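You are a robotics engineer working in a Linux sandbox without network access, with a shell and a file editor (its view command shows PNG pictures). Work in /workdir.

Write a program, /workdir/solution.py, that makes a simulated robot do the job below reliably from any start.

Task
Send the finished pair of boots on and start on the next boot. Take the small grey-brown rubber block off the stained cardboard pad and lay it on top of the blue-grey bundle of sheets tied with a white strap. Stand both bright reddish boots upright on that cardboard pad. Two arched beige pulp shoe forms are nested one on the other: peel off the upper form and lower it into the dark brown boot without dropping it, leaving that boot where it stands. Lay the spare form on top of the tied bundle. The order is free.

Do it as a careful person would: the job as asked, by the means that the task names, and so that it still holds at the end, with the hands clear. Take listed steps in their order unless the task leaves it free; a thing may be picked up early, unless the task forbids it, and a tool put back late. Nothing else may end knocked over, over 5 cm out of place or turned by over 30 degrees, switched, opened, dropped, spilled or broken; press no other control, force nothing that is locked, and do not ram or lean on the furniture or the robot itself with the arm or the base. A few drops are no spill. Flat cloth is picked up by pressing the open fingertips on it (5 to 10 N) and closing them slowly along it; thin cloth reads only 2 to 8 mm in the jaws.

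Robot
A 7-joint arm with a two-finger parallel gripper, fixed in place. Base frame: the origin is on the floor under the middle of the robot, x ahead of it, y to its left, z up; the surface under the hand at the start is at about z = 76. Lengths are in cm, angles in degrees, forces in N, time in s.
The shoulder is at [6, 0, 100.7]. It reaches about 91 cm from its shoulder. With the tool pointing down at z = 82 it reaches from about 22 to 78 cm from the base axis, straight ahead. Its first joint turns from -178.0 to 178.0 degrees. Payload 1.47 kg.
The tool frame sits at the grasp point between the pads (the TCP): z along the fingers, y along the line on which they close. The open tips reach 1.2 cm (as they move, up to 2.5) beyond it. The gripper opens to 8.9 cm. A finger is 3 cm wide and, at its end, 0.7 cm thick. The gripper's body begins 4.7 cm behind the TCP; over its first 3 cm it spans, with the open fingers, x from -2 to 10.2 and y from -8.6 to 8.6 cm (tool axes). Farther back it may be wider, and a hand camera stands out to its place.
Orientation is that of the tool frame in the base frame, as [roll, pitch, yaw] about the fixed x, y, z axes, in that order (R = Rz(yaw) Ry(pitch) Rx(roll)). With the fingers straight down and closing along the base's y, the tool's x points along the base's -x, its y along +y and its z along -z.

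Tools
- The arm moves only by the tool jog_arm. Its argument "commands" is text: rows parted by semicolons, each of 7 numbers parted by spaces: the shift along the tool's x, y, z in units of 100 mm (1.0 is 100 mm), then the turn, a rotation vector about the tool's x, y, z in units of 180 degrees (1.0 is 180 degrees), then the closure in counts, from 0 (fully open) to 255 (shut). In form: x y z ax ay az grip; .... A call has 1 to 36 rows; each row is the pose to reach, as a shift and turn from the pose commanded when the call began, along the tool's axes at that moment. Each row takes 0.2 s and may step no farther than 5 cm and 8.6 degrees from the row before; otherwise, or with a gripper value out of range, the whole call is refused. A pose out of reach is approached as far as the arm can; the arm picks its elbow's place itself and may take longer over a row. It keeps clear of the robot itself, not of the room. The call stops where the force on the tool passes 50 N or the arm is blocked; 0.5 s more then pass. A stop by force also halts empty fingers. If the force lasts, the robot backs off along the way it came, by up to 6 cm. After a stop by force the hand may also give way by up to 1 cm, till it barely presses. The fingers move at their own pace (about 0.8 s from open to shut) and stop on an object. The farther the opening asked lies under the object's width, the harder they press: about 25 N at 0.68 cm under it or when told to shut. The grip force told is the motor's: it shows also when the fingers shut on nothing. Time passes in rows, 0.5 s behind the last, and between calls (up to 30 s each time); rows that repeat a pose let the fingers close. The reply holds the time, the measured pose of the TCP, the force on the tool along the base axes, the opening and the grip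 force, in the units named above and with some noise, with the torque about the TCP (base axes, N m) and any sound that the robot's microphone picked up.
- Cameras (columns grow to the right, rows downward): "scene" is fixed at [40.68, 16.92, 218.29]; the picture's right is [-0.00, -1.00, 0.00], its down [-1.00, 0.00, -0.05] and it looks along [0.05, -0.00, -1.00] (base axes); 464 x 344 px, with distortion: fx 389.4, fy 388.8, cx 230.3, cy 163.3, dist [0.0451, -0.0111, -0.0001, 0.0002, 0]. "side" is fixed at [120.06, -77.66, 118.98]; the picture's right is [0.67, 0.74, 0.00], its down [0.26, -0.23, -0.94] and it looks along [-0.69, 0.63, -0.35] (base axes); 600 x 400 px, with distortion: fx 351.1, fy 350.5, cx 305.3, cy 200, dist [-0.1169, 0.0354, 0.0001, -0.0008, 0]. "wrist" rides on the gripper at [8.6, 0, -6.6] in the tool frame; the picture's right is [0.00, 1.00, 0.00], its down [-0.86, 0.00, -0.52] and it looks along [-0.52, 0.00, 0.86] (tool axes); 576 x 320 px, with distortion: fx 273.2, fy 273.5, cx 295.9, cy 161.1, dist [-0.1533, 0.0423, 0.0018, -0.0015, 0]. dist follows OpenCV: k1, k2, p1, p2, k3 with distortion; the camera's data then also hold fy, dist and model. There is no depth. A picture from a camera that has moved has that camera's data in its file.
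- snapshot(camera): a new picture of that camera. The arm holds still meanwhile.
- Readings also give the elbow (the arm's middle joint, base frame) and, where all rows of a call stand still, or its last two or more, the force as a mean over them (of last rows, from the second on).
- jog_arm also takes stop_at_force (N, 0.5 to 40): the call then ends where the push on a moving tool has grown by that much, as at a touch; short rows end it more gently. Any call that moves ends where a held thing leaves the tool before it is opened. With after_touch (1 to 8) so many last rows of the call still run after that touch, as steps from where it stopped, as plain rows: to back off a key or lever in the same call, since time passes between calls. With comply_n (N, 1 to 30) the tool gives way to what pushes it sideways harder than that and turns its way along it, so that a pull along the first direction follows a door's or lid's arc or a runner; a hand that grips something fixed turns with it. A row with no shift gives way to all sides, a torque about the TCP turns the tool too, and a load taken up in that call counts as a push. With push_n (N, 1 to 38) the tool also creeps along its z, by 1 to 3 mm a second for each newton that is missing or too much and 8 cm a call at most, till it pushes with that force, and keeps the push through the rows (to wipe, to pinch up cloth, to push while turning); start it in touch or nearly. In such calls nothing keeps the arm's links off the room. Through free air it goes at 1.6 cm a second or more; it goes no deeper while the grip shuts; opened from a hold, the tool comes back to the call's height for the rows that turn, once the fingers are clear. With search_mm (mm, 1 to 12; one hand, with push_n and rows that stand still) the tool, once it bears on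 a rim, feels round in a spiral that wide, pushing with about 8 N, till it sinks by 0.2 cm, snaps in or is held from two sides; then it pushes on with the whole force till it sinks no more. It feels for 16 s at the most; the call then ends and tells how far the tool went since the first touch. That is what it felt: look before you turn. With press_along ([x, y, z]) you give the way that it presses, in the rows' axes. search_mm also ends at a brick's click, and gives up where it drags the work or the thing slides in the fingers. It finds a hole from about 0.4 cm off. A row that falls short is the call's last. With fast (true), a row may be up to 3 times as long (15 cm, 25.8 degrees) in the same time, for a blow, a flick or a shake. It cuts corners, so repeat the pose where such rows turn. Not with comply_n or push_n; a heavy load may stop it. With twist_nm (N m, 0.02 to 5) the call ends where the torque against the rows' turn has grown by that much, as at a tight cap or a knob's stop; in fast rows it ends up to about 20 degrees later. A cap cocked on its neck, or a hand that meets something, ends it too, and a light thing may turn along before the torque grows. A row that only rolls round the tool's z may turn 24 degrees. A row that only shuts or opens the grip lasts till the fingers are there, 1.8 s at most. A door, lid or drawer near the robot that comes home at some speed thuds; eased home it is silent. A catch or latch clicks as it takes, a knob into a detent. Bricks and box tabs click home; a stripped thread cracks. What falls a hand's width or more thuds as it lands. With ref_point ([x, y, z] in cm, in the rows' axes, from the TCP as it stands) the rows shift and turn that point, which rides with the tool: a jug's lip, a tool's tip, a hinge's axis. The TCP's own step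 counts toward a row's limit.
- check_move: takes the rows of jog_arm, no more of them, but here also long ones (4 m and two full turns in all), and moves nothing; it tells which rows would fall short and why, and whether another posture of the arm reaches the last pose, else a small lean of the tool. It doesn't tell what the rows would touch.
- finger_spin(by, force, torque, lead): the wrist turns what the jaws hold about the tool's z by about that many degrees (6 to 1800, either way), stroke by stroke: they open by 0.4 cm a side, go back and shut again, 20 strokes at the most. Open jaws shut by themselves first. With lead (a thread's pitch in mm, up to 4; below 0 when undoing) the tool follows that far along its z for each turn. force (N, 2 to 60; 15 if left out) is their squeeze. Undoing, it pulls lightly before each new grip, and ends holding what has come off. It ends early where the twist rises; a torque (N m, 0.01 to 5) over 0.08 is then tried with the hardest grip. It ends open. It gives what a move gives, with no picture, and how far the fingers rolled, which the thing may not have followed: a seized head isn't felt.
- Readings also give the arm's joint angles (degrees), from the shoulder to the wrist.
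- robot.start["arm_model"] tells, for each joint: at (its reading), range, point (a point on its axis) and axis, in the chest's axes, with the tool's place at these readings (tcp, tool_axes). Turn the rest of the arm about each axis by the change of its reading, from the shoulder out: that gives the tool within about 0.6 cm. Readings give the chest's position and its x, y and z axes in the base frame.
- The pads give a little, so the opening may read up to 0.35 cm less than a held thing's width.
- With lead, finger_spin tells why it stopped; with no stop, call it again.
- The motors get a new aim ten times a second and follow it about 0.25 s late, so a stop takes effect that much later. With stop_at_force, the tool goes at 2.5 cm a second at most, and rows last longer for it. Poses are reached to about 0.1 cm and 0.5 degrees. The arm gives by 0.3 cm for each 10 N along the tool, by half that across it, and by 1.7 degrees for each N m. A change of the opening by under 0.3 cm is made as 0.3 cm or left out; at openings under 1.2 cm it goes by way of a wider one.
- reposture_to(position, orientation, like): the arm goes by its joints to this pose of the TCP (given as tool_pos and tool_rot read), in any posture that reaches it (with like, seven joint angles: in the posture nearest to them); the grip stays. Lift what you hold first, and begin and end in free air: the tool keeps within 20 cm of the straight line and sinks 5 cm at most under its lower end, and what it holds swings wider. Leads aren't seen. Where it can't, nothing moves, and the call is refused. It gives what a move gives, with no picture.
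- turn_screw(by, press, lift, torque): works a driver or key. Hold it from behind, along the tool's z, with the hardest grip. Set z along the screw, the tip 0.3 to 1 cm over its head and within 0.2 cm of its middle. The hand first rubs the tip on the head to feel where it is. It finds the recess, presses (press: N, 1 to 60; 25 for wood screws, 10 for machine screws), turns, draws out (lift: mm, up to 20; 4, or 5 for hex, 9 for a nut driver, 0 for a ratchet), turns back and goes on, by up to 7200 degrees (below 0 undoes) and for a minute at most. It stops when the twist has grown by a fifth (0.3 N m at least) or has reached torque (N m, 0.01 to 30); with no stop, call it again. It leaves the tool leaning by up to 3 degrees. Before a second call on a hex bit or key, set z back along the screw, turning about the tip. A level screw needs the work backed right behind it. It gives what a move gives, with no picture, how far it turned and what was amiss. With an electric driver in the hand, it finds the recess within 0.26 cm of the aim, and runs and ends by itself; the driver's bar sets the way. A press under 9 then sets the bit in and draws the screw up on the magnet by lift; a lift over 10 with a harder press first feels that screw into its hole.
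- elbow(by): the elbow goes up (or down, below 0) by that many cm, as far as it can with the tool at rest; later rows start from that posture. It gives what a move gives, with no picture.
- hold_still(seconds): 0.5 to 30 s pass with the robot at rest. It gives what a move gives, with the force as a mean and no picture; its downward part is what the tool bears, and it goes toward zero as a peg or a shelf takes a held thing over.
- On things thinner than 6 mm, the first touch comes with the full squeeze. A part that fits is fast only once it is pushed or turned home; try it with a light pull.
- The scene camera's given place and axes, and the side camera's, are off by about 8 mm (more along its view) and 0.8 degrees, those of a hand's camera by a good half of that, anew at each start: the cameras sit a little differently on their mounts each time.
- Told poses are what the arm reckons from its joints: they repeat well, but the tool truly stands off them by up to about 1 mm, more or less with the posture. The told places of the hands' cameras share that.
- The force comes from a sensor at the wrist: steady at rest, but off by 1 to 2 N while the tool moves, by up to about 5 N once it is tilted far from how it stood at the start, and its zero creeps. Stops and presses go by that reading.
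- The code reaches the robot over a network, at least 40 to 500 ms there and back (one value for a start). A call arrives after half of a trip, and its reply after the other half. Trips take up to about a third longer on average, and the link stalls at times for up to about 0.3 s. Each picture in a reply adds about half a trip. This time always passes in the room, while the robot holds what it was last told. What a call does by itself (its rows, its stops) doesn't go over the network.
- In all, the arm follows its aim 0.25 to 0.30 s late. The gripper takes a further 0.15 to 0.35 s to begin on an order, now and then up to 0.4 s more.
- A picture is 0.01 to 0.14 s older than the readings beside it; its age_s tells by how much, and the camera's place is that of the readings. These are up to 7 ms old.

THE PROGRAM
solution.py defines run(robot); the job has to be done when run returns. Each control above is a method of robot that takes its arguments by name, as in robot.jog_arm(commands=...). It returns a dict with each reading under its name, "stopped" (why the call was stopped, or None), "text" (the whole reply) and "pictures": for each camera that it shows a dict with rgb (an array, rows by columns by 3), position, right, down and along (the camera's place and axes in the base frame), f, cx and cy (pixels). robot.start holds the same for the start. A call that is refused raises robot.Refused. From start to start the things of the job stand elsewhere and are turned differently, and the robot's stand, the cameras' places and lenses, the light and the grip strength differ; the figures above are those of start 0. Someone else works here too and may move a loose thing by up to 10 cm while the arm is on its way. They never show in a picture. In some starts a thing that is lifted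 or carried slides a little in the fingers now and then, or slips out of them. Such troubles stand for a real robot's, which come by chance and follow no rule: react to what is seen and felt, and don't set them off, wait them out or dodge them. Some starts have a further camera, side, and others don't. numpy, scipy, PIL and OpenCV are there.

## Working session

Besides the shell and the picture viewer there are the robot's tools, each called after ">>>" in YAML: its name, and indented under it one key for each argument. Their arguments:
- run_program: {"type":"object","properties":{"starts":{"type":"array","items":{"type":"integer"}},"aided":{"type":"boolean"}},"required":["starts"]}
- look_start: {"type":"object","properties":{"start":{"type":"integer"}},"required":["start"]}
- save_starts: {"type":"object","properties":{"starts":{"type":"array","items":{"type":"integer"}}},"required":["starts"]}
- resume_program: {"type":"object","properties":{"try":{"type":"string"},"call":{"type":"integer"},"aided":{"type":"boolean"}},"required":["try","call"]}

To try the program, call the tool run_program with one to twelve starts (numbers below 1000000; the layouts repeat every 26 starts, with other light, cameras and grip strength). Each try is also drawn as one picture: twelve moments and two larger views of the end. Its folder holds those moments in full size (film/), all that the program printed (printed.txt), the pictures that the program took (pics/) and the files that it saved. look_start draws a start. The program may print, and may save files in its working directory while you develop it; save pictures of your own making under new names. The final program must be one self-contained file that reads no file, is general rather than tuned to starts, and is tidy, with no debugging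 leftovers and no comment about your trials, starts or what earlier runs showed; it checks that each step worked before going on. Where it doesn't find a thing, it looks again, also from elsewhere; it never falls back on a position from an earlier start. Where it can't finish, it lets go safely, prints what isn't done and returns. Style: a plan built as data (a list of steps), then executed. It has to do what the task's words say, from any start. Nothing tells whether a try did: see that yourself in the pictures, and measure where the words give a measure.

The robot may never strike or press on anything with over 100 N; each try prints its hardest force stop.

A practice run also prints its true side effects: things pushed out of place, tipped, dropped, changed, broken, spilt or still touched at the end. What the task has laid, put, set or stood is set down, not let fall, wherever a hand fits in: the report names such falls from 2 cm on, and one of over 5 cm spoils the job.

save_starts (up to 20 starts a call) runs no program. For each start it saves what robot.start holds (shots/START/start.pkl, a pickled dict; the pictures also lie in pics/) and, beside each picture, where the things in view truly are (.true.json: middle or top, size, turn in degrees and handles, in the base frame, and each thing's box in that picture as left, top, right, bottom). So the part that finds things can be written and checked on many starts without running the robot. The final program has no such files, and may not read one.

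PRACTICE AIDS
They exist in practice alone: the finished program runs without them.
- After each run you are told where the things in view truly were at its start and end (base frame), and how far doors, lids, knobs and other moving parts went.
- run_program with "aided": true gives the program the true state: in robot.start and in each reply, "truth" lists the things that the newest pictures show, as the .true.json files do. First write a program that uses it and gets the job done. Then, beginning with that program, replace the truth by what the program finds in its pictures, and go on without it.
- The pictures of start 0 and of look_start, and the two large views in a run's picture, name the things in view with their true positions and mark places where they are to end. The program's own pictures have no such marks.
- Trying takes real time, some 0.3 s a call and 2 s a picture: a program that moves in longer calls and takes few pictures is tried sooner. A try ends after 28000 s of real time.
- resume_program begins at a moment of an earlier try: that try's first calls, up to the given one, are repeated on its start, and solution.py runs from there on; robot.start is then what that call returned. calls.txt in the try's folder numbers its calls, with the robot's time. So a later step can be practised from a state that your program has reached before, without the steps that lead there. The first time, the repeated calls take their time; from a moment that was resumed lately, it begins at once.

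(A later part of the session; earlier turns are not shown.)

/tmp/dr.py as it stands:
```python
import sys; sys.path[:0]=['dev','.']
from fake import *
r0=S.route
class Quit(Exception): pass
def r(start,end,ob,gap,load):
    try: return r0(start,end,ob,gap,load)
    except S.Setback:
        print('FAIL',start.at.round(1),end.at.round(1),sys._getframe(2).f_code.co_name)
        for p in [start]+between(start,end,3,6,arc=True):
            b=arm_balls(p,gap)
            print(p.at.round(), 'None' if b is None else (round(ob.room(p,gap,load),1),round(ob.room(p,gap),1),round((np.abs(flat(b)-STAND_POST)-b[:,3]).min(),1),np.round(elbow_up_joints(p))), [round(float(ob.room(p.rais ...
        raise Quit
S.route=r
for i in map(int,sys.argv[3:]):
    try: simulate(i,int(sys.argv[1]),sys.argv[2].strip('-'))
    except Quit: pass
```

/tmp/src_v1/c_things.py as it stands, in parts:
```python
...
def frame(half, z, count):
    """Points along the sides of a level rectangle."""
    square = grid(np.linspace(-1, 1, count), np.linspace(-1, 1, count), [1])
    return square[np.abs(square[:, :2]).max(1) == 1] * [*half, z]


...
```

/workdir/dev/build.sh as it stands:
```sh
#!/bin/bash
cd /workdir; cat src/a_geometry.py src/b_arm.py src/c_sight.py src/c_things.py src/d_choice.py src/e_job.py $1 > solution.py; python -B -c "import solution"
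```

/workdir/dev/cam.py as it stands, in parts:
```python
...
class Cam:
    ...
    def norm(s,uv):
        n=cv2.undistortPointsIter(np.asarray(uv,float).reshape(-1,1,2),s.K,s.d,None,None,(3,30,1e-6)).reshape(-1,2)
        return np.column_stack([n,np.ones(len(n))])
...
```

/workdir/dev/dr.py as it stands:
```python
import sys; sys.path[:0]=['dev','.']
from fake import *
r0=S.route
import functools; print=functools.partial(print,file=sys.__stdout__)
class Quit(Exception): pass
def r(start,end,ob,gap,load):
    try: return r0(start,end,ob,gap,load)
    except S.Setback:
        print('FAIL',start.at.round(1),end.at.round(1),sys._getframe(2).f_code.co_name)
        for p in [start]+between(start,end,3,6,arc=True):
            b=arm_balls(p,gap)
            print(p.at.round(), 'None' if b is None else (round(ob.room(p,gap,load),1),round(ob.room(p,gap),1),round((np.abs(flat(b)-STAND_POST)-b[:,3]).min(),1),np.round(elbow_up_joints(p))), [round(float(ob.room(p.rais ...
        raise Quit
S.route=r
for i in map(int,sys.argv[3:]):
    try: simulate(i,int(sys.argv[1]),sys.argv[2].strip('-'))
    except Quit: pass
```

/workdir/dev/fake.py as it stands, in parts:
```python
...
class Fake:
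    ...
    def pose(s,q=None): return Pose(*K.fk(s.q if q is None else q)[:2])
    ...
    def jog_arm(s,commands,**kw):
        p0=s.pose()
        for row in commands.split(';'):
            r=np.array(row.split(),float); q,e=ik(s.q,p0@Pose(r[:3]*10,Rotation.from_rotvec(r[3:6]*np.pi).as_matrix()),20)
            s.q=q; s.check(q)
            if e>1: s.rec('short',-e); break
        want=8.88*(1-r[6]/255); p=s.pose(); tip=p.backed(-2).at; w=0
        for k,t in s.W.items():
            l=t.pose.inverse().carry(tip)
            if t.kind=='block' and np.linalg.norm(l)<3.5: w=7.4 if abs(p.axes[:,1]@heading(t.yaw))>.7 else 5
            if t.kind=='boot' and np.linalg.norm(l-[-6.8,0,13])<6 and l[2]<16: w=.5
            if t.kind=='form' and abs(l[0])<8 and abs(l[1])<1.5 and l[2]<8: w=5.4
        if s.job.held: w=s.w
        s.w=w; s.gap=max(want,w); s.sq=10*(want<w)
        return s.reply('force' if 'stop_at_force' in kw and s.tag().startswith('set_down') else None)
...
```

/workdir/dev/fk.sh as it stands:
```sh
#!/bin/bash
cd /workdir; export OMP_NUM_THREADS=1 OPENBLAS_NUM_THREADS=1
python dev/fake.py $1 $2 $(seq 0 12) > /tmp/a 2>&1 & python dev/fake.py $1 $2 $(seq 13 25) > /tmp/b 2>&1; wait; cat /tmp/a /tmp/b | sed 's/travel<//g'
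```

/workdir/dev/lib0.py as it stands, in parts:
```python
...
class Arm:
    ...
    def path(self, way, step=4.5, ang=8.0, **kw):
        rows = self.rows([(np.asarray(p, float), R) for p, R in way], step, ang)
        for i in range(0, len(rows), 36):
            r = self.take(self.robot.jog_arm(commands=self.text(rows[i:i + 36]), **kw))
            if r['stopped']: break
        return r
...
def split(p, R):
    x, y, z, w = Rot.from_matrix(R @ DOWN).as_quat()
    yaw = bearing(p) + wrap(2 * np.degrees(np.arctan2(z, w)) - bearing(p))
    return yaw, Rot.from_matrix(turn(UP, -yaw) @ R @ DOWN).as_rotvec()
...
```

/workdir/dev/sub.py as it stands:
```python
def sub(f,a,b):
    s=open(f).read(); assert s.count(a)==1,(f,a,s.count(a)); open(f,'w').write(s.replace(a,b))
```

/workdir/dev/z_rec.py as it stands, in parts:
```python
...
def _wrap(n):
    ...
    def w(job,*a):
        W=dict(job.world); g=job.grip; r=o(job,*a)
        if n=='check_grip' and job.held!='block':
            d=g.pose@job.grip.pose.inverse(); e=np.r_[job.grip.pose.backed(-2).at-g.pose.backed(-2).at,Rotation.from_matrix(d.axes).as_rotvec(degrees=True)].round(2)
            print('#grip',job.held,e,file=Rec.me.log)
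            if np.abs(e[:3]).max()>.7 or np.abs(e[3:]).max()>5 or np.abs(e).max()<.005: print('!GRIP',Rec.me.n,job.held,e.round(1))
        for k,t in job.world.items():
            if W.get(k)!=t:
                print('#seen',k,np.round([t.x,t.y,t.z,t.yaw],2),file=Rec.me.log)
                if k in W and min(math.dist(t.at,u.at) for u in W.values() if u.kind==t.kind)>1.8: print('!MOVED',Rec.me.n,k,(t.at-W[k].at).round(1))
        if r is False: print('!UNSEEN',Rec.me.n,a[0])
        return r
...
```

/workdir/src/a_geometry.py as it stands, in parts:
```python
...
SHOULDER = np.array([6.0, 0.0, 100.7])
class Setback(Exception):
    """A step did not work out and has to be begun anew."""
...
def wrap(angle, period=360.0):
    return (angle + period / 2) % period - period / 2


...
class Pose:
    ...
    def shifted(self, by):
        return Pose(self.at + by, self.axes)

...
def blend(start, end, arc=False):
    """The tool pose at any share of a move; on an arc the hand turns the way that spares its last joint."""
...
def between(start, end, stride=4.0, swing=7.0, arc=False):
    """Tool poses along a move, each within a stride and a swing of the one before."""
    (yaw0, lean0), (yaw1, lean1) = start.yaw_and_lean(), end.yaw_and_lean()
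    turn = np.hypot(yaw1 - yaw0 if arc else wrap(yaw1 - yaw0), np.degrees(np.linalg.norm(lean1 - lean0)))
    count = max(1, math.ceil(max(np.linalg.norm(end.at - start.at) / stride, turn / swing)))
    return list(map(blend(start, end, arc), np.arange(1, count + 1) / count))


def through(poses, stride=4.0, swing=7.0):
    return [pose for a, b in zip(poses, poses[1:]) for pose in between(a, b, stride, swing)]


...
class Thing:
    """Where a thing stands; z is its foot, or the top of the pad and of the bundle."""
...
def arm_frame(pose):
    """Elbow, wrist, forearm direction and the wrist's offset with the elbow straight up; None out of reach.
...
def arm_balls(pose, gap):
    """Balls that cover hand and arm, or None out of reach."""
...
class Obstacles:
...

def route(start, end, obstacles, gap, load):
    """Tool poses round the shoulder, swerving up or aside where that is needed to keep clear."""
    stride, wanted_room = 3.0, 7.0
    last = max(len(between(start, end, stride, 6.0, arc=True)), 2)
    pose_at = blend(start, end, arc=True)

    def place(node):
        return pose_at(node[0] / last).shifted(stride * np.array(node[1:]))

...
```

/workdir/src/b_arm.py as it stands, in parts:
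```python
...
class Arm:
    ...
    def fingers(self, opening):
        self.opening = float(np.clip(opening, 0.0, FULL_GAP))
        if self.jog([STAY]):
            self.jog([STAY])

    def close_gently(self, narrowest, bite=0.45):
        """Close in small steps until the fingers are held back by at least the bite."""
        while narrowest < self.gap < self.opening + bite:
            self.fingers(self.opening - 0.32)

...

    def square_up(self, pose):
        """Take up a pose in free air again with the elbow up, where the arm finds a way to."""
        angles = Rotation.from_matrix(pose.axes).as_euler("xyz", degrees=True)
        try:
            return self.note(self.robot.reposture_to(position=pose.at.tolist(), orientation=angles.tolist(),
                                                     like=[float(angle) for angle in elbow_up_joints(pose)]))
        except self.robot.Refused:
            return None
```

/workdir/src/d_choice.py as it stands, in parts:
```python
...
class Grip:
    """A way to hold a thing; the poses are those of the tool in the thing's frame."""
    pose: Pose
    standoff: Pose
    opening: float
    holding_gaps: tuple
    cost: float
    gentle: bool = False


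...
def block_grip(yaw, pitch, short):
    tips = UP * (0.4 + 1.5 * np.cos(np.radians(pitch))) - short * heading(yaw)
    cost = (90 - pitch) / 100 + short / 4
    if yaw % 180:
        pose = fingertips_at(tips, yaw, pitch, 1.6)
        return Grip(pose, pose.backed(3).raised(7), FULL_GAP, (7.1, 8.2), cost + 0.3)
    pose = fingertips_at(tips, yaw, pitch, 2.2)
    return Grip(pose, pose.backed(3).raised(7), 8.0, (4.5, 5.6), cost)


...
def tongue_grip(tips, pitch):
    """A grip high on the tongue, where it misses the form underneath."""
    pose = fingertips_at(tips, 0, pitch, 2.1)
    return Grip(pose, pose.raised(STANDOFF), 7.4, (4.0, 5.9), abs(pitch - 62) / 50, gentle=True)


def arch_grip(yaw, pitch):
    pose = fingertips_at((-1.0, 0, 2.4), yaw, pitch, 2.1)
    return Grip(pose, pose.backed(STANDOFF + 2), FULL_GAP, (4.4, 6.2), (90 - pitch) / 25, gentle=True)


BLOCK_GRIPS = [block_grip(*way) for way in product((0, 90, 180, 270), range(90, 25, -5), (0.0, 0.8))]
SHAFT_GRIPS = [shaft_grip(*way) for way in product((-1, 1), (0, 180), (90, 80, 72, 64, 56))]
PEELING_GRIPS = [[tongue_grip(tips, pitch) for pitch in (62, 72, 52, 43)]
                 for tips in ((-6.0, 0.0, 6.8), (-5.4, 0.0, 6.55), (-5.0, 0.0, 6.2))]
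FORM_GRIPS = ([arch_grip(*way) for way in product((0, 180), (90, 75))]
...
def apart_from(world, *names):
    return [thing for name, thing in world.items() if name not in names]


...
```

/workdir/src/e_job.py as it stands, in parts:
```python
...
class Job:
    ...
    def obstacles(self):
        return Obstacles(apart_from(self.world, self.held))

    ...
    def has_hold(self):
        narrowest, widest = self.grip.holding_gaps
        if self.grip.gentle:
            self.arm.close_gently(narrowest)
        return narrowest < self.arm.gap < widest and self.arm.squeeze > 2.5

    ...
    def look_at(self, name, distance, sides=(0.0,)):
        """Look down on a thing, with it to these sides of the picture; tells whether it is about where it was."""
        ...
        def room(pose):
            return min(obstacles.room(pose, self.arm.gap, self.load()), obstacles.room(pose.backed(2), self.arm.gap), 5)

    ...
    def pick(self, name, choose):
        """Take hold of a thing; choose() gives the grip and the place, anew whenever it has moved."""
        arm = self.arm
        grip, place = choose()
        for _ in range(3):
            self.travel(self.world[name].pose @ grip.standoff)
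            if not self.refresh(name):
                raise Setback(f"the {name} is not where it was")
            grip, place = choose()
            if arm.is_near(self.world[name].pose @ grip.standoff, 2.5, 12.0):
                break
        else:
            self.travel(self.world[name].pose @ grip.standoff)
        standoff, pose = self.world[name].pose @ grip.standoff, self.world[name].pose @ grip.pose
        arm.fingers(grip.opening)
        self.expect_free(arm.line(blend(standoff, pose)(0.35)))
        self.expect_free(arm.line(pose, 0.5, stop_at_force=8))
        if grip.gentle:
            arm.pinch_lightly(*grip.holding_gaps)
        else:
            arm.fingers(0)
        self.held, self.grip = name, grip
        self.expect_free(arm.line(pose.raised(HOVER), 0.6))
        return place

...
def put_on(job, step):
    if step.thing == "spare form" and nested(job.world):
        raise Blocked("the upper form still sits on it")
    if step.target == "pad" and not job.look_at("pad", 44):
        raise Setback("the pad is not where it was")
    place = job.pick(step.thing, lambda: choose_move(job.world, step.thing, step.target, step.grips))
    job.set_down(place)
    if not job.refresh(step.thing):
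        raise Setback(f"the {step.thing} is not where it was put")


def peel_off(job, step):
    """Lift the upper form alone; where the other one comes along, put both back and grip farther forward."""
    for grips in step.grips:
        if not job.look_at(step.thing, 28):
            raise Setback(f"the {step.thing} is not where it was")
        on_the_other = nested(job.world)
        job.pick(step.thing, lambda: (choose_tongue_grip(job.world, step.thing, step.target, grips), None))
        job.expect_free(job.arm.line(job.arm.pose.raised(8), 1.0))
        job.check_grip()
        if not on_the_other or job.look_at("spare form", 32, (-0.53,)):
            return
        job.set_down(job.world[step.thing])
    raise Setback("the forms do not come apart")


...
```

View /workdir/dev/m.png

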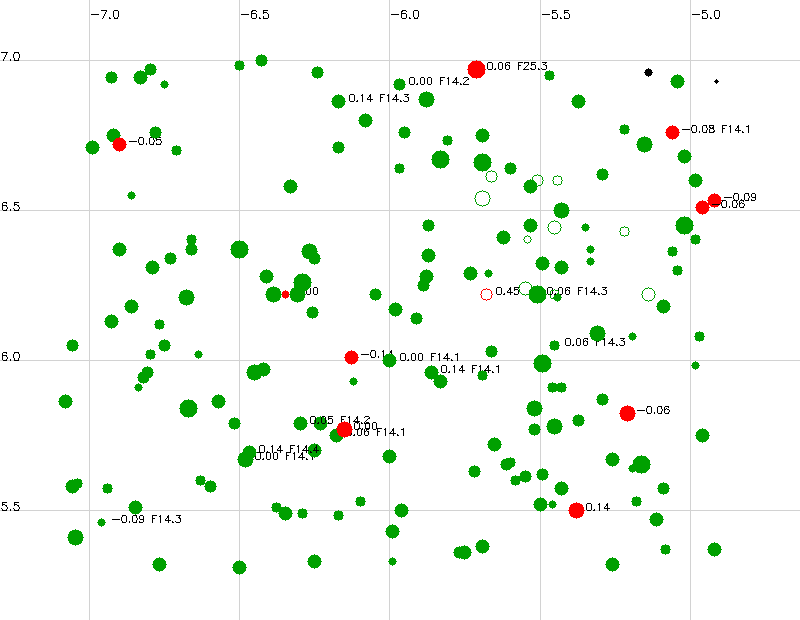

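```bash
cd /workdir && python - <<'E'
import sys; sys.path[:0]=['dev']
from sub import sub
f='src/b_arm.py'
s=open(f).read()
a=s.index('    def close_gently'); b=s.index('    def square_up')
s=s[:a]+'''    def close_gently(self, narrowest, squeeze):
        """Close in small steps until the fingers press at least so hard."""
        while self.squeeze < squeeze and narrowest < self.gap < self.opening + 0.45:
            self.fingers(self.opening - 0.32)

    def pinch_lightly(self, narrowest, widest):
        """Feel the width of what lies between the fingers, then just hold it."""
        self.fingers(widest)
        self.close_gently(narrowest, 0.8)
        for _ in range(3):
            width = self.gap
            if width < narrowest or 3.5 < self.squeeze < 8.0:
                return
            self.fingers(width + 0.3)
            self.fingers(width - 0.26)

'''+s[b:]
open(f,'w').write(s)
f='src/d_choice.py'
sub(f,'''    """A way to hold a thing; the poses are those of the tool in the thing's frame."""''','''    """A way to hold a thing: the tool's poses in its frame and, for a frail one, the squeeze that is enough."""''')
sub(f,'    gentle: bool = False\n','    light_squeeze: float = 0.0\n')
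sub(f,'abs(pitch - 62) / 50, gentle=True)','abs(pitch - 62) / 50, light_squeeze=8.5)')
sub(f,'(90 - pitch) / 25, gentle=True)','(90 - pitch) / 25, light_squeeze=3.0)')
sub(f,'((-6.0, 0.0, 6.8), (-5.4, 0.0, 6.55), (-5.0, 0.0, 6.2))','((-6.1, 0.0, 6.75), (-5.8, 0.0, 6.35), (-6.6, 0.0, 6.4), (-5.6, 0.0, 6.0))')
f='src/e_job.py'
sub(f,'''        if self.grip.gentle:
            self.arm.close_gently(narrowest)
''','''        self.arm.close_gently(narrowest, self.grip.light_squeeze)
''')
sub(f,'        if grip.gentle:\n','        if grip.light_squeeze:\n')
sub(f,'put both back and grip farther forward','put both back and grip a little differently')
sub('dev/fake.py','s.sq=10*(want<w)','s.sq=min(25,25*max(w-want,0))')
E
dev/build.sh; grep "#seen" runs/047_start1046/log.txt | head -8; cat > /tmp/d6.py <<'E'
import sys; sys.path[:0]=['dev','.']
from fake import *
W=Fake(6,np.random.default_rng(0),'').W
P=dict(W)
for l in [l for l in open('runs/047_start1046/log.txt') if l.startswith('#seen')][:8]:
    k=l[6:l.index('[')-1]; P[k]=Thing(W[k].kind,*map(float,l[l.index('[')+1:l.index(']')].split()))
for way in product((270,),range(60,15,-5),(0,.8,1.4)):
    g=block_grip(*way); out=[]
    for w in (W,P):
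        b=w['block']; b=replace(b,yaw=143+wrap(b.yaw-143,180)); ob=Obstacles(apart_from(w,'block'))
        for p in (b.pose@g.pose,b.pose@g.standoff):
            B=arm_balls(p,8.88)
            if B is None: out.append('none'); continue
            d=ob.tree.query(B[:,:3])[0]-B[:,3]; out.append('%.1f(%d:%.1f) s%.1f'%(ob.room(p,8.88),d.argmin()-19,d.min(),np.linalg.norm(arm_frame(p)[1]-SHOULDER)))
    print(way,*[o.ljust(20) for o in out])
E
python /tmp/d6.py
```

```text
#seen pad [ 65.17  53.76  75.9  -37.45]
#seen bundle [  1.93  57.68  81.5  -38.02]
#seen block [ 78.15  50.65  75.9  148.24]
#seen dark boot [  26.29   36.09   76.   -132.75]
#seen first boot [44.25 20.52 76.   28.22]
#seen second boot [49.65 11.99 76.   20.64]
#seen upper form [5.845e+01 4.000e-02 7.640e+01 5.246e+01]
#seen spare form [5.845e+01 4.000e-02 7.600e+01 5.246e+01]
(270, 60, 0) none                 none                 none                 none                
(270, 60, 0.8) none                 none                 none                 none                
(270, 60, 1.4) none                 none                 none                 none                
(270, 55, 0) none                 none                 none                 none                
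(270, 55, 0.8) none                 none                 none                 none                
(270, 55, 1.4) none                 8.2(2:8.2) s63.7     none                 none                
(270, 50, 0) none                 8.1(2:8.1) s63.4     none                 none                
(270, 50, 0.8) none                 9.6(2:9.6) s62.7     none                 none                
(270, 50, 1.4) none                 10.6(2:10.6) s62.2   none                 7.0(2:7.0) s63.9    
(270, 45, 0) none                 9.9(2:9.9) s62.2     none                 6.4(2:6.4) s63.8    
(270, 45, 0.8) 2.2(2:2.2) s64.0     10.9(1:10.9) s61.6   none                 8.0(2:8.0) s63.2    
(270, 45, 1.4) 3.4(2:3.4) s63.6     11.5(1:11.5) s61.1   none                 9.1(2:9.1) s62.7    
(270, 40, 0) 1.5(3:1.5) s64.2     10.7(1:10.7) s61.5   none                 8.0(2:8.0) s63.0    
(270, 40, 0.8) 3.0(3:3.0) s63.6     11.3(7:11.3) s60.9   none                 9.3(2:9.3) s62.4    
(270, 40, 1.4) 3.7(3:4.0) s63.2     11.5(8:11.5) s60.5   none                 10.1(2:10.1) s62.0  
(270, 35, 0) 1.6(3:1.6) s64.0     11.0(1:11.0) s61.2   none                 8.8(2:8.8) s62.5    
(270, 35, 0.8) 3.0(3:3.0) s63.5     11.3(7:11.3) s60.7   none                 9.8(2:9.8) s61.9    
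(270, 35, 1.4) 3.5(3:4.0) s63.2     11.3(8:11.3) s60.3   1.1(2:1.1) s64.2     10.6(2:10.6) s61.5  
(270, 30, 0) 1.6(3:1.6) s64.0     10.8(7:10.9) s61.1   none                 9.1(2:9.1) s62.2    
(270, 30, 0.8) 2.3(3:3.1) s63.5     10.8(7:11.2) s60.6   none                 10.1(2:10.1) s61.6  
(270, 30, 1.4) 2.3(3:4.1) s63.2     10.8(8:11.2) s60.2   1.4(2:1.4) s64.0     10.4(7:10.4) s61.2  
(270, 25, 0) 1.0(3:1.8) s64.0     9.3(7:10.7) s61.0    none                 9.2(2:9.2) s61.9    
(270, 25, 0.8) 1.0(3:3.3) s63.5     9.3(7:10.9) s60.4    none                 9.3(7:9.8) s61.4    
(270, 25, 1.4) 1.0(2:4.2) s63.1     9.3(8:10.9) s60.0    1.0(2:1.5) s63.9     9.3(7:10.0) s61.0   
(270, 20, 0) -0.2(2:2.0) s63.9    7.8(-3:9.9) s60.7    none                 7.8(7:9.0) s61.7    
(270, 20, 0.8) -0.2(2:3.3) s63.3    2.7(3:2.7) s63.6     -0.2(2:0.2) s64.2    7.8(7:9.1) s61.1    
(270, 20, 1.4) -0.2(2:4.2) s62.9    3.8(7:3.8) s62.7     -0.2(2:1.4) s63.8    7.8(7:9.3) s60.7    
```

```bash
cd /workdir && python - <<'E'
import sys; sys.path[:0]=['dev']
from sub import sub
f='src/d_choice.py'
sub(f,'(0.0, 0.8))]','(0.0, 0.7, 1.3))]')
sub(f,'cost = (90 - pitch) / 100 + short / 4','cost = (90 - pitch) / 100 + short ** 3')
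f='src/e_job.py'
sub(f,'''    if step.target == "pad" and not job.look_at("pad", 44):
        raise Setback("the pad is not where it was")
''','''    name, distance = ("pad", 44) if step.target == "pad" else (step.thing, 32)
    if not job.look_at(name, distance):
        raise Setback(f"the {name} is not where it was")
''')
E
dev/build.sh; dev/fk.sh 3 - | grep '|\|:'; dev/build.sh dev/z_rec.py; sed -i "s/or np.abs(e).max()<.005: print/or np.abs(e).max()<.005 and job.held!='spare form': print/" dev/z_rec.py; dev/build.sh dev/z_rec.py
```

```text
0  m-0.3 n159 7s post 0.1 98 look_at<upper | 
6  m0.8 n169 11s post 0.2 48 fingers<let_go<set_down<block | wander -15.9 50 square_up<look_at<first | 
7  m0.9 n199 18s Setback in 'stand one reddish boot on the pad': there is no clear way for the arm.
10  m-0.4 n200 17s arm 1.2 43 set_down<block | wander -13.1 45 square_up<set_down<block | 
13  m-0.1 n166 10s post -1.5 69 pick<secon | wander -8.5 40 square_up<set_down<block | 
14  m-0.3 n186 9s wander -16.9 66 square_up<set_down<first | 
21  m-0.9 n182 16s post -0.3 87 line<pick<secon | refused 0.0 56 square_up<pick<first | 
23  m0.9 n171 7s post -1.5 105 look_at<upper | 
```

View /workdir/runs/047_start1061/film.png

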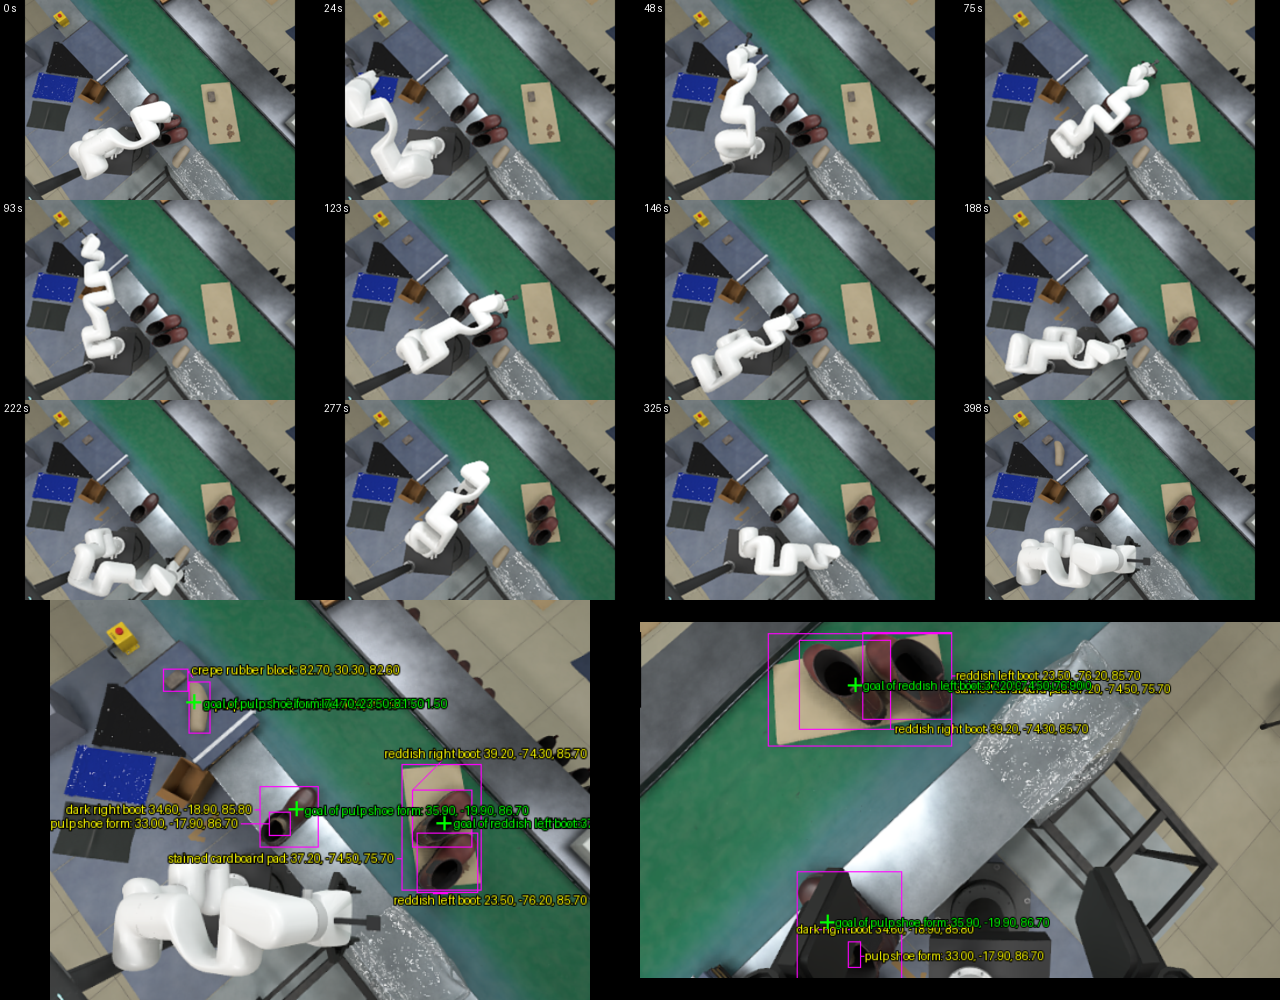

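```bash
cd /workdir && dev/build.sh; export OMP_NUM_THREADS=1; (python dev/dr.py 3 - 7 | sed 's/np.float64//g' > /tmp/o1) & python dev/fake.py 3 - 6 v | sed -n 36,52p; python dev/fake.py 3 - 10 v | sed -n 34,48p;  python dev/fake.py 3 - 14 v | sed -n 52,72p; wait; head -3 /tmp/o1; tail -n 8 /tmp/o1
```

```text
37 square_up<travel<set_down<block [36.9 67.3 96.4] [ 68  31   0  99  32   1 -32]
38 travel<set_down<block [21.  73.2 85.9] [ 87  44  -5  97  28 -12 -18]
39 travel<set_down<block [ 12.9  79.6 100.5] [106  42 -26  79  24  14  -5]
40 square_up<travel<set_down<block [ 12.9  79.5 100.5] [ 85  39   0  79 -22  13  26]
41 travel<set_down<block [-5.7 80.5 90.4] [108  51 -15  74 -29  10  49]
42 square_up<travel<set_down<block [-5.7 80.5 90.5] [ 98  51   0  71 -53  15  63]
43 travel<set_down<block [-4.9 58.6 87.1] [ 123   21  -26  118 -123    7  140]
44 square_up<travel<set_down<block [-4.8 58.6 87.1] [116  26   0 127  56 -30 -30]
45 set_down<block [-4.8 58.6 83.6] [112  31   3 128  48 -34 -22]
46 fingers<let_go<set_down<block [-4.8 58.6 83.6] [112  31   3 128  48 -34 -22]
47 line<let_go<set_down<block [-5.1 56.3 92.5] [123  17  -5 127  76 -26 -49]
48 fingers<let_go<set_down<block [-5.1 56.3 92.5] [123  17  -5 127  76 -26 -49]
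49 travel<look_at<first [16.2 61.1 98.7] [  77   24   16   88  141  -34 -133]
50 square_up<travel<look_at<first [16.2 61.1 98.7] [ 79   8   0 121 -38  11  45]
51 travel<look_at<first [ 39.3  57.6 104.9] [ 60  13   1 101  -7  31  11]
52 travel<look_at<first [ 58.5  47.1 110.3] [45 25 -4 71  2 55 -1]
53 travel<pick<first [ 44.9  28.2 104.1] [ 42 -21  -6 138  -7  31   8]
35 line<pick<block [ 41.6 -74.   84.1] [-72  64   3  55  66  37 -94]
36 line<pick<block [ 43.1 -74.7  78.4] [-71  76   4  43  65  37 -93]
37 fingers<pick<block [ 43.1 -74.7  78.4] [-71  76   4  43  65  37 -93]
38 line<pick<block [ 43.1 -74.7  81.4] [-71  72   3  46  65  37 -91]
39 travel<set_down<block [ 61.8 -57.3  82.5] [ -56   58   12   70   73   20 -101]
40 square_up<travel<set_down<block [ 61.8 -57.3  82.5] [ -48   57    0   69   84   25 -103]
41 travel<set_down<block [ 77.  -35.5  83.7] [ -30   54    7   73   88   11 -103]
42 travel<set_down<block [ 84.2 -22.5  90.9] [-15  50  -1  71  72  14 -80]
43 travel<set_down<block [83.6  3.  92. ] [  3  43   6  82  76  -2 -80]
44 travel<set_down<block [77.1 28.9 89.4] [ 22  49  16  77  85 -20 -86]
45 square_up<travel<set_down<block [77.1 28.8 89.4] [ 17  45   0  81 -99   0  99]
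46 travel<set_down<block [76.8 30.  87. ] [  18   47    1   78 -107    2  107]
47 set_down<block [76.8 30.  83.5] [  15   51    5   76 -119    4  117]
48 fingers<let_go<set_down<block [76.8 30.  83.5] [  15   51    5   76 -119    4  117]
49 line<let_go<set_down<block [74.4 29.3 92.3] [ 20  37  -3  87 -98   0 100]
53 square_up<travel<look_at<first [ 52.2 -51.1 107.9] [-49  21   0  82   3  49  -6]
54 travel<look_at<first [ 42.4 -59.  110.3] [-54  23  -6  76   3  54  -2]
55 travel<pick<first [ 34.1 -50.8 107.7] [-71   7   1  98  28  61 -69]
56 travel<pick<first [ 26.8 -41.9 105.1] [ -77    5   -1  100   29   89 -118]
57 travel<pick<first [ 20.3 -32.5 102.5] [ -77    1    1  106   12  103 -158]
58 travel<pick<first [ 16.7 -26.4 100.9] [ -30  -10  -36  119   -3  103 -175]
59 fingers<pick<first [ 16.7 -26.4 100.9] [ -30  -10  -36  119   -3  103 -175]
60 line<pick<first [ 16.7 -26.3  97.8] [ -22  -10  -44  123   -4   98 -175]
61 line<pick<first [ 16.6 -26.3  91.9] [  -3   -8  -63  129   -5   89 -175]
62 fingers<pick<first [ 16.6 -26.3  91.9] [  -3   -8  -63  129   -5   89 -175]
63 line<pick<first [ 16.6 -26.3  94.9] [  -4  -12  -61  126   -7   94 -172]
64 line<ease_wrist<travel<set_down<first [ 16.6 -26.4  94.9] [  -5  -12  -61  126   -5   94 -169]
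65 travel<set_down<first [ 21.  -42.2 100.9] [  54  -32 -118   86   -4  103 -133]
66 square_up<travel<set_down<first [ 21.  -42.2 100.9] [ -79   20    0   85   16  105 -152]
67 travel<set_down<first [ 32.7 -58.3  97.8] [ -76   42   -3   60   35   88 -109]
68 travel<set_down<first [ 44.1 -64.7  94.8] [-65  52  -6  52  39  67 -79]
69 set_down<first [ 44.1 -64.7  91.3] [-65  53  -5  56  40  63 -82]
70 fingers<let_go<set_down<first [ 44.1 -64.7  91.3] [-65  53  -5  56  40  63 -82]
71 line<let_go<set_down<first [ 44.1 -64.6 100.3] [-66  53  -6  41  37  74 -74]
72 fingers<let_go<set_down<first [ 44.1 -64.6 100.3] [-66  53  -6  41  37  74 -74]
73 travel<look_at<secon [ 42.8 -59.9 108.3] [-42  26 -24  76  22  53 -24]
FAIL [ 36.6 -65.  110.3] [ 23.7 -33.7 100.9] pick
[ 37. -65. 110.] ((17.9), (17.9), (27.0), array([-65.,  29.,   0.,  66.,  -0.,  57.,   0.])) [18.1, 18.2, -inf, -inf]
[ 36. -62. 110.] ((16.9), (16.9), (25.5), array([-65.,  22.,   0.,  78.,   0.,  52.,  -0.])) [17.0, 17.2, 18.4, -inf]
[ 32. -52. 106.] ((13.3), (13.3), (20.4), array([-64.,  -1.,   0., 112.,   0.,  42.,  -1.])) [13.2, 13.1, 13.4, 14.6]
[ 31. -49. 106.] ((12.4), (12.4), (19.1), array([-64.,  -6.,   0., 118.,   1.,  40.,  -1.])) [12.2, 12.1, 12.4, 13.4]
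[ 29. -47. 105.] ((10.7), (10.7), (16.7), array([-63., -11.,   0., 125.,   1.,  39.,  -1.])) [10.4, 10.2, 10.5, 12.3]
[ 28. -44. 104.] ((8.9), (8.9), (14.1), array([-63., -16.,   0., 131.,   1.,  38.,  -2.])) [8.5, 8.3, 8.5, 10.1]
[ 27. -41. 103.] ((7.0), (7.0), (11.4), array([-63., -21.,   0., 137.,   1.,  38.,  -2.])) [6.6, 6.4, 6.6, 8.1]
[ 26. -39. 102.] ((5.1), (5.1), (8.7), array([-63., -26.,   0., 142.,   1.,  38.,  -2.])) [4.7, 4.5, 4.6, 6.1]
[ 25. -36. 102.] ((3.2), (3.2), (5.9), array([-63., -32.,   0., 148.,   1.,  38.,  -2.])) [2.8, 2.6, 2.7, 4.2]
[ 24. -34. 101.] ((1.2), (1.2), (3.1), array([-63., -38.,   0., 153.,   1.,  39.,  -2.])) [0.8, 0.6, 0.9, 2.4]
```

```bash
cd /workdir && python - <<'E'
f='src/a_geometry.py'
s=open(f).read()
a=s.index('def route(')
s=s[:a]+'''def cheapest_way(first, goal, toll, haste):
    """A way over a lattice on which the first index never falls, or None; with more haste it looks round less."""
    moves = [move for move in product((0, 1), *[(-1, 0, 1)] * 3) if 0 < np.abs(move).sum() <= 2]
    frontier, visited = [(0.0, 0.0, [first])], set()
    while frontier and len(visited) < 5000:
        _, cost, nodes = heapq.heappop(frontier)
        node = nodes[-1]
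        if node == goal:
            return nodes
        if node in visited:
            continue
        visited.add(node)
        for move in moves:
            new = tuple(a + b for a, b in zip(node, move))
            if new not in visited and toll(new) < np.inf:
                total = cost + toll(new) * math.dist(new, node)
                heapq.heappush(frontier, (total + haste * math.dist(new, goal), total, nodes + [new]))
    return None


def route(start, end, obstacles, gap, load):
    """Tool poses round the shoulder, swerving up or aside where that is needed to keep clear."""
    stride, wanted_room = 3.0, 7.0
    last = max(len(between(start, end, stride, 6.0, arc=True)), 2)
    pose_at = blend(start, end, arc=True)
    least_room = min(obstacles.room(start, gap, load), obstacles.room(end, gap, load), 1.5) - 0.3

    def place(node):
        return pose_at(node[0] / last).shifted(stride * np.array(node[1:]))

    @cache
    def toll(node):
        room = obstacles.room(place(node), gap, load) if node[0] <= last and node[3] >= 0 else -np.inf
        return 1 + 0.05 * node[3] + 12 * max(1 - room / wanted_room, 0) ** 2 if room > least_room else np.inf

    for haste in (1.7, 5.0, 20.0):
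        if nodes := cheapest_way((0, 0, 0, 0), (last, 0, 0, 0), toll, haste):
            smooth = ndimage.convolve1d(np.array(nodes, float), [0.2, 0.6, 0.2], axis=0)
            return through([start] + [place(node) for node in smooth[1:-1]] + [end], 4.6, 8.0)
    raise Setback("there is no clear way for the arm")
'''
open(f,'w').write(s)
E
dev/build.sh; dev/fk.sh 3 - | grep '|\|:';  dev/fk.sh 4 any | grep '|\|:'; dev/build.sh dev/z_rec.py
```

```text
0  m-0.3 n159 7s post 0.1 98 look_at<upper | 
6  m0.8 n165 11s post 0.2 44 fingers<let_go<set_down<block | wander -15.9 46 square_up<look_at<first | 
10  m-0.4 n194 14s arm 1.2 43 set_down<block | wander -13.1 45 square_up<set_down<block | 
13  m-0.1 n162 10s wander -8.5 40 square_up<set_down<block | 
14  m-0.3 n183 10s wander -16.9 66 square_up<set_down<first | 
21  m-0.9 n201 18s post -0.9 102 pick<secon | refused 0.0 56 square_up<pick<first | short -1.0 76 line<pick<secon | Setback in 'stand the other reddish boot on the pad': the arm was stopped: it fell short of its aim.
23  m0.9 n171 8s post -1.5 105 look_at<upper | 
0 block m1.4 n164 7s post 0.1 102 look_at<upper | 
1 block m0.1 n170 7s wander -4.8 3 square_up<survey<look_round | 
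6 block m0.8 n162 9s wander -5.8 4 square_up<survey<look_round | 
9 block m-0.9 n161 8s wander -5.8 4 square_up<survey<look_round | 
10 spare form m1.0 n187 11s arm -2.7 39 set_down<block | post -0.0 78 pick<secon | wander -4.2 40 square_up<set_down<block | refused 0.0 31 square_up<pick<block | 
14 spare form m-0.4 n174 10s post -1.4 83 pick<peel_off<upper | wander -28.1 57 square_up<set_down<first | 
15 block m1.3 n163 7s wander -4.8 3 square_up<survey<look_round | 
21 dark boot m-1.0 n177 13s post -1.2 76 pick<secon | 
23 dark boot m0.7 n172 7s post -0.9 109 look_at<upper | 
25 spare form m-0.2 n159 11s post -0.0 96 look_at<upper | wander -3.6 97 square_up<look_at<upper | 
```

>>> run_program:
  starts: [1046,1052,1053,1055,1058,1059,1060,1062,1064,1072]

```text
start 1046: the program ran to its end; ended at 338 s after 198 calls; force stops 0; side effects: none; picture: runs/051_start1046/film.png
truly, at the start (base frame, cm): crepe rubber block middle [77.3, 49.9, 77.0], turned 143.0 degrees; tied sheet bundle top [2.0, 57.3, 81.5], turned -38.0 degrees; reddish right boot middle [49.3, 12.0, 85.8], turned 22.0 degrees; stained cardboard pad middle [64.8, 53.2, 75.7], turned 143.0 degrees; reddish left boot middle [44.1, 20.2, 85.9], turned 29.0 degrees; pulp shoe form middle [57.8, -0.2, 81.3], turned 55.0 degrees; dark right boot middle [26.4, 35.5, 85.8], turned -132.0 degrees; pulp shoe form middle [57.8, -0.3, 80.9], turned 55.0 degrees
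truly, at the end (base frame, cm): crepe rubber block middle [-5.6, 61.1, 82.6], turned 172.0 degrees; tied sheet bundle top [2.0, 57.3, 81.5], turned -38.0 degrees; reddish right boot middle [71.3, 48.4, 85.7], turned -2.0 degrees; stained cardboard pad middle [64.8, 53.2, 75.7], turned 143.0 degrees; reddish left boot middle [56.3, 60.3, 85.7], turned 9.0 degrees; pulp shoe form middle [27.5, 37.0, 86.6], turned -131.0 degrees; dark right boot middle [26.4, 35.5, 85.8], turned -132.0 degrees; pulp shoe form middle [8.2, 52.7, 86.4], turned 83.0 degrees
All done.

start 1052: the program ran to its end; ended at 306 s after 199 calls; force stops 0; side effects: none; picture: runs/051_start1052/film.png
truly, at the start (base frame, cm): crepe rubber block middle [48.1, 59.2, 77.0], turned -47.0 degrees; tied sheet bundle top [0.7, 57.0, 81.5], turned -47.0 degrees; reddish right boot middle [45.7, 15.6, 85.8], turned 22.0 degrees; stained cardboard pad middle [59.9, 53.8, 75.7], turned -47.0 degrees; reddish left boot middle [40.6, 23.8, 85.9], turned 29.0 degrees; pulp shoe form middle [54.3, 3.3, 81.3], turned 55.0 degrees; dark right boot middle [26.0, 34.6, 85.8], turned 55.0 degrees; pulp shoe form middle [54.3, 3.3, 80.9], turned 55.0 degrees
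truly, at the end (base frame, cm): crepe rubber block middle [-6.1, 61.8, 82.6], turned -91.0 degrees; tied sheet bundle top [0.7, 57.0, 81.5], turned -47.0 degrees; reddish right boot middle [64.7, 49.0, 85.7], turned 97.0 degrees; stained cardboard pad middle [59.9, 53.8, 75.7], turned -47.0 degrees; reddish left boot middle [52.5, 62.3, 85.7], turned 89.0 degrees; pulp shoe form middle [25.0, 33.0, 86.7], turned 55.0 degrees; dark right boot middle [26.0, 34.6, 85.8], turned 55.0 degrees; pulp shoe form middle [6.3, 51.5, 86.4], turned 74.0 degrees
All done.

start 1053: the program ran to its end; ended at 358 s after 201 calls; force stops 0; side effects: none; picture: runs/051_start1053/film.png
truly, at the start (base frame, cm): crepe rubber block middle [92.3, -14.3, 77.0], turned 97.0 degrees; tied sheet bundle top [39.5, 56.9, 81.5], turned 65.0 degrees; reddish right boot middle [43.3, -11.4, 85.8], turned -23.0 degrees; stained cardboard pad middle [85.8, -3.0, 75.7], turned 97.0 degrees; reddish left boot middle [45.4, -1.3, 85.9], turned -21.0 degrees; pulp shoe form middle [40.8, -26.0, 81.3], turned 10.0 degrees; dark right boot middle [42.9, 16.1, 85.8], turned 10.0 degrees; pulp shoe form middle [40.7, -26.1, 80.9], turned 10.0 degrees
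truly, at the end (base frame, cm): crepe rubber block middle [41.8, 67.5, 82.6], turned 155.0 degrees; tied sheet bundle top [39.5, 56.9, 81.5], turned 65.0 degrees; reddish right boot middle [86.0, -12.6, 85.7], turned -46.0 degrees; stained cardboard pad middle [85.8, -3.0, 75.7], turned 97.0 degrees; reddish left boot middle [84.5, 7.2, 85.7], turned -37.0 degrees; pulp shoe form middle [41.1, 15.5, 86.8], turned 8.0 degrees; dark right boot middle [42.9, 16.1, 85.8], turned 10.0 degrees; pulp shoe form middle [36.7, 51.9, 86.4], turned -159.0 degrees
All done.

start 1055: the program ran to its end; ended at 341 s after 197 calls; force stops 0; side effects: none; picture: runs/051_start1055/film.png
truly, at the start (base frame, cm): crepe rubber block middle [83.3, -24.3, 77.0], turned 78.0 degrees; tied sheet bundle top [41.9, 50.9, 81.5], turned -35.0 degrees; reddish right boot middle [43.4, -26.3, 85.8], turned -23.0 degrees; stained cardboard pad middle [81.0, -11.5, 75.7], turned 78.0 degrees; reddish left boot middle [45.5, -16.9, 85.9], turned -16.0 degrees; pulp shoe form middle [40.7, -41.1, 81.3], turned 10.0 degrees; dark right boot middle [45.1, 8.2, 85.8], turned 55.0 degrees; pulp shoe form middle [40.7, -41.1, 80.9], turned 10.0 degrees
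truly, at the end (base frame, cm): crepe rubber block middle [37.7, 58.7, 82.6], turned 146.0 degrees; tied sheet bundle top [41.9, 50.9, 81.5], turned -35.0 degrees; reddish right boot middle [78.9, -20.1, 85.7], turned 41.0 degrees; stained cardboard pad middle [81.0, -11.5, 75.7], turned 78.0 degrees; reddish left boot middle [83.5, -0.6, 85.7], turned 33.0 degrees; pulp shoe form middle [44.0, 6.6, 86.9], turned 56.0 degrees; dark right boot middle [45.1, 8.2, 85.8], turned 55.0 degrees; pulp shoe form middle [48.5, 46.1, 86.4], turned -155.0 degrees
truly, parts that move: ledge stop button slides from 0 (shut) to 4 (open) mm: -0 at the start, -0 to -0 on the way, -0 at the end
!GRIP 125 upper form [ 0.  0. -0. -0.  0. -0.]
All done.

start 1058: the program ran to its end; ended at 321 s after 196 calls; force stops 0; side effects: none; picture: runs/051_start1058/film.png
truly, at the start (base frame, cm): crepe rubber block middle [76.4, -7.7, 77.0], turned -79.0 degrees; tied sheet bundle top [39.4, 50.0, 81.5], turned 118.0 degrees; reddish right boot middle [43.4, -26.3, 85.8], turned -23.0 degrees; stained cardboard pad middle [83.6, -18.5, 75.7], turned -79.0 degrees; reddish left boot middle [45.5, -16.9, 85.9], turned -16.0 degrees; pulp shoe form middle [40.7, -41.1, 81.3], turned 10.0 degrees; dark right boot middle [42.9, 1.1, 85.8], turned 10.0 degrees; pulp shoe form middle [40.7, -41.1, 80.9], turned 10.0 degrees
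truly, at the end (base frame, cm): crepe rubber block middle [35.9, 57.1, 82.6], turned 57.0 degrees; tied sheet bundle top [39.4, 50.0, 81.5], turned 118.0 degrees; reddish right boot middle [85.4, -27.9, 85.7], turned -43.0 degrees; stained cardboard pad middle [83.6, -18.5, 75.7], turned -79.0 degrees; reddish left boot middle [81.9, -8.7, 85.7], turned -40.0 degrees; pulp shoe form middle [41.0, 0.7, 86.8], turned 11.0 degrees; dark right boot middle [42.9, 1.1, 85.8], turned 10.0 degrees; pulp shoe form middle [43.3, 42.7, 86.4], turned 57.0 degrees
truly, parts that move: ledge stop button slides from 0 (shut) to 4 (open) mm: -0 at the start, -0 to -0 on the way, -0 at the end
All done.

start 1059: the program ran to its end; ended at 352 s after 198 calls; force stops 0; side effects: none; picture: runs/051_start1059/film.png
truly, at the start (base frame, cm): crepe rubber block middle [81.4, -8.8, 77.0], turned -119.0 degrees; tied sheet bundle top [34.3, 41.2, 81.5], turned 131.0 degrees; reddish right boot middle [38.4, -31.3, 85.8], turned -23.0 degrees; stained cardboard pad middle [80.1, -21.7, 75.7], turned -119.0 degrees; reddish left boot middle [40.5, -21.9, 85.9], turned -16.0 degrees; pulp shoe form middle [35.7, -46.1, 81.3], turned 10.0 degrees; dark right boot middle [38.9, -4.9, 85.8], turned 16.0 degrees; pulp shoe form middle [35.7, -46.1, 80.9], turned 10.0 degrees
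truly, at the end (base frame, cm): crepe rubber block middle [26.5, 47.4, 82.6], turned -109.0 degrees; tied sheet bundle top [34.3, 41.2, 81.5], turned 131.0 degrees; reddish right boot middle [75.6, -29.8, 85.7], turned 25.0 degrees; stained cardboard pad middle [80.1, -21.7, 75.7], turned -119.0 degrees; reddish left boot middle [83.8, -13.0, 85.7], turned 25.0 degrees; pulp shoe form middle [37.0, -5.7, 86.9], turned 16.0 degrees; dark right boot middle [38.9, -5.0, 85.8], turned 17.0 degrees; pulp shoe form middle [38.5, 36.2, 86.4], turned 86.0 degrees
All done.

start 1060: the program ran to its end; ended at 305 s after 196 calls; force stops 0; side effects: none; picture: runs/051_start1060/film.png
truly, at the start (base frame, cm): crepe rubber block middle [80.1, 35.6, 77.0], turned 125.0 degrees; tied sheet bundle top [-0.3, 59.1, 81.5], turned -51.0 degrees; reddish right boot middle [45.8, 15.6, 85.8], turned 22.0 degrees; stained cardboard pad middle [69.1, 42.5, 75.7], turned 125.0 degrees; reddish left boot middle [40.6, 23.8, 85.9], turned 29.0 degrees; pulp shoe form middle [54.3, 3.3, 81.3], turned 55.0 degrees; dark right boot middle [26.0, 34.6, 85.8], turned 55.0 degrees; pulp shoe form middle [54.3, 3.3, 80.9], turned 55.0 degrees
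truly, at the end (base frame, cm): crepe rubber block middle [-5.1, 68.7, 82.6], turned -141.0 degrees; tied sheet bundle top [-0.3, 59.1, 81.5], turned -51.0 degrees; reddish right boot middle [74.5, 34.8, 85.7], turned 90.0 degrees; stained cardboard pad middle [69.1, 42.5, 75.7], turned 126.0 degrees; reddish left boot middle [63.3, 51.1, 85.7], turned 88.0 degrees; pulp shoe form middle [25.1, 33.1, 86.5], turned 55.0 degrees; dark right boot middle [26.0, 34.6, 85.8], turned 55.0 degrees; pulp shoe form middle [3.5, 54.9, 86.4], turned -95.0 degrees
All done.

start 1062: the program ran to its end; ended at 318 s after 198 calls; force stops 0; side effects: none; picture: runs/051_start1062/film.png
truly, at the start (base frame, cm): crepe rubber block middle [70.0, -3.0, 77.0], turned -90.0 degrees; tied sheet bundle top [43.4, 55.9, 81.5], turned 31.0 degrees; reddish right boot middle [48.4, -21.3, 85.8], turned -23.0 degrees; stained cardboard pad middle [75.0, -15.0, 75.7], turned -90.0 degrees; reddish left boot middle [50.5, -11.9, 85.9], turned -16.0 degrees; pulp shoe form middle [45.7, -36.1, 81.3], turned 10.0 degrees; dark right boot middle [47.9, 6.1, 85.8], turned 10.0 degrees; pulp shoe form middle [45.7, -36.1, 80.9], turned 10.0 degrees
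truly, at the end (base frame, cm): crepe rubber block middle [51.1, 58.5, 82.6], turned -89.0 degrees; tied sheet bundle top [43.4, 55.9, 81.5], turned 31.0 degrees; reddish right boot middle [75.0, -23.5, 85.7], turned -51.0 degrees; stained cardboard pad middle [75.0, -15.0, 75.7], turned -90.0 degrees; reddish left boot middle [75.2, -4.5, 85.7], turned -51.0 degrees; pulp shoe form middle [46.1, 5.8, 86.6], turned 11.0 degrees; dark right boot middle [47.9, 6.1, 85.8], turned 10.0 degrees; pulp shoe form middle [36.4, 52.2, 86.4], turned -89.0 degrees
All done.

start 1064: the program ran to its end; ended at 322 s after 205 calls; force stops 0; side effects: none; picture: runs/051_start1064/film.png
truly, at the start (base frame, cm): crepe rubber block middle [55.6, -59.5, 77.0], turned -127.0 degrees; tied sheet bundle top [68.6, 8.9, 81.5], turned 26.0 degrees; reddish right boot middle [22.7, -45.8, 85.8], turned -68.0 degrees; stained cardboard pad middle [52.3, -72.1, 75.7], turned -127.0 degrees; reddish left boot middle [30.9, -40.6, 85.9], turned -61.0 degrees; pulp shoe form middle [10.4, -54.3, 81.3], turned -35.0 degrees; dark right boot middle [41.7, -26.0, 85.8], turned -35.0 degrees; pulp shoe form middle [10.3, -54.3, 80.9], turned -35.0 degrees
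truly, at the end (base frame, cm): crepe rubber block middle [78.7, 11.7, 82.6], turned -79.0 degrees; tied sheet bundle top [68.6, 8.9, 81.5], turned 26.0 degrees; reddish right boot middle [49.5, -75.6, 85.7], turned -92.0 degrees; stained cardboard pad middle [52.3, -72.1, 75.7], turned -127.0 degrees; reddish left boot middle [60.2, -62.0, 85.7], turned -73.0 degrees; pulp shoe form middle [40.2, -25.0, 86.7], turned -35.0 degrees; dark right boot middle [41.7, -26.0, 85.8], turned -35.0 degrees; pulp shoe form middle [63.3, 6.4, 86.4], turned -108.0 degrees
!GRIP 128 upper form [ 0. -0. -0. -0. -0.  0.]
All done.

start 1072: the program ran to its end; ended at 387 s after 201 calls; force stops 0; side effects: none; picture: runs/051_start1072/film.png
truly, at the start (base frame, cm): crepe rubber block middle [77.3, 49.9, 77.0], turned 143.0 degrees; tied sheet bundle top [2.0, 57.3, 81.5], turned -38.0 degrees; reddish right boot middle [49.3, 12.1, 85.8], turned 22.0 degrees; stained cardboard pad middle [64.7, 53.2, 75.7], turned 143.0 degrees; reddish left boot middle [44.1, 20.3, 85.9], turned 29.0 degrees; pulp shoe form middle [57.8, -0.2, 81.3], turned 55.0 degrees; dark right boot middle [26.3, 35.5, 85.8], turned -132.0 degrees; pulp shoe form middle [57.8, -0.3, 80.9], turned 55.0 degrees
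truly, at the end (base frame, cm): crepe rubber block middle [-5.3, 61.2, 82.6], turned 172.0 degrees; tied sheet bundle top [2.0, 57.3, 81.5], turned -38.0 degrees; reddish right boot middle [70.6, 49.3, 85.7], turned -2.0 degrees; stained cardboard pad middle [64.8, 53.2, 75.7], turned 143.0 degrees; reddish left boot middle [56.4, 60.6, 85.7], turned 11.0 degrees; pulp shoe form middle [27.7, 37.0, 86.8], turned -130.0 degrees; dark right boot middle [26.4, 35.6, 85.8], turned -131.0 degrees; pulp shoe form middle [8.4, 52.7, 86.4], turned 83.0 degrees
!GRIP 133 upper form [ 0. -0. -0. -0.  0. -0.]
All done.
```

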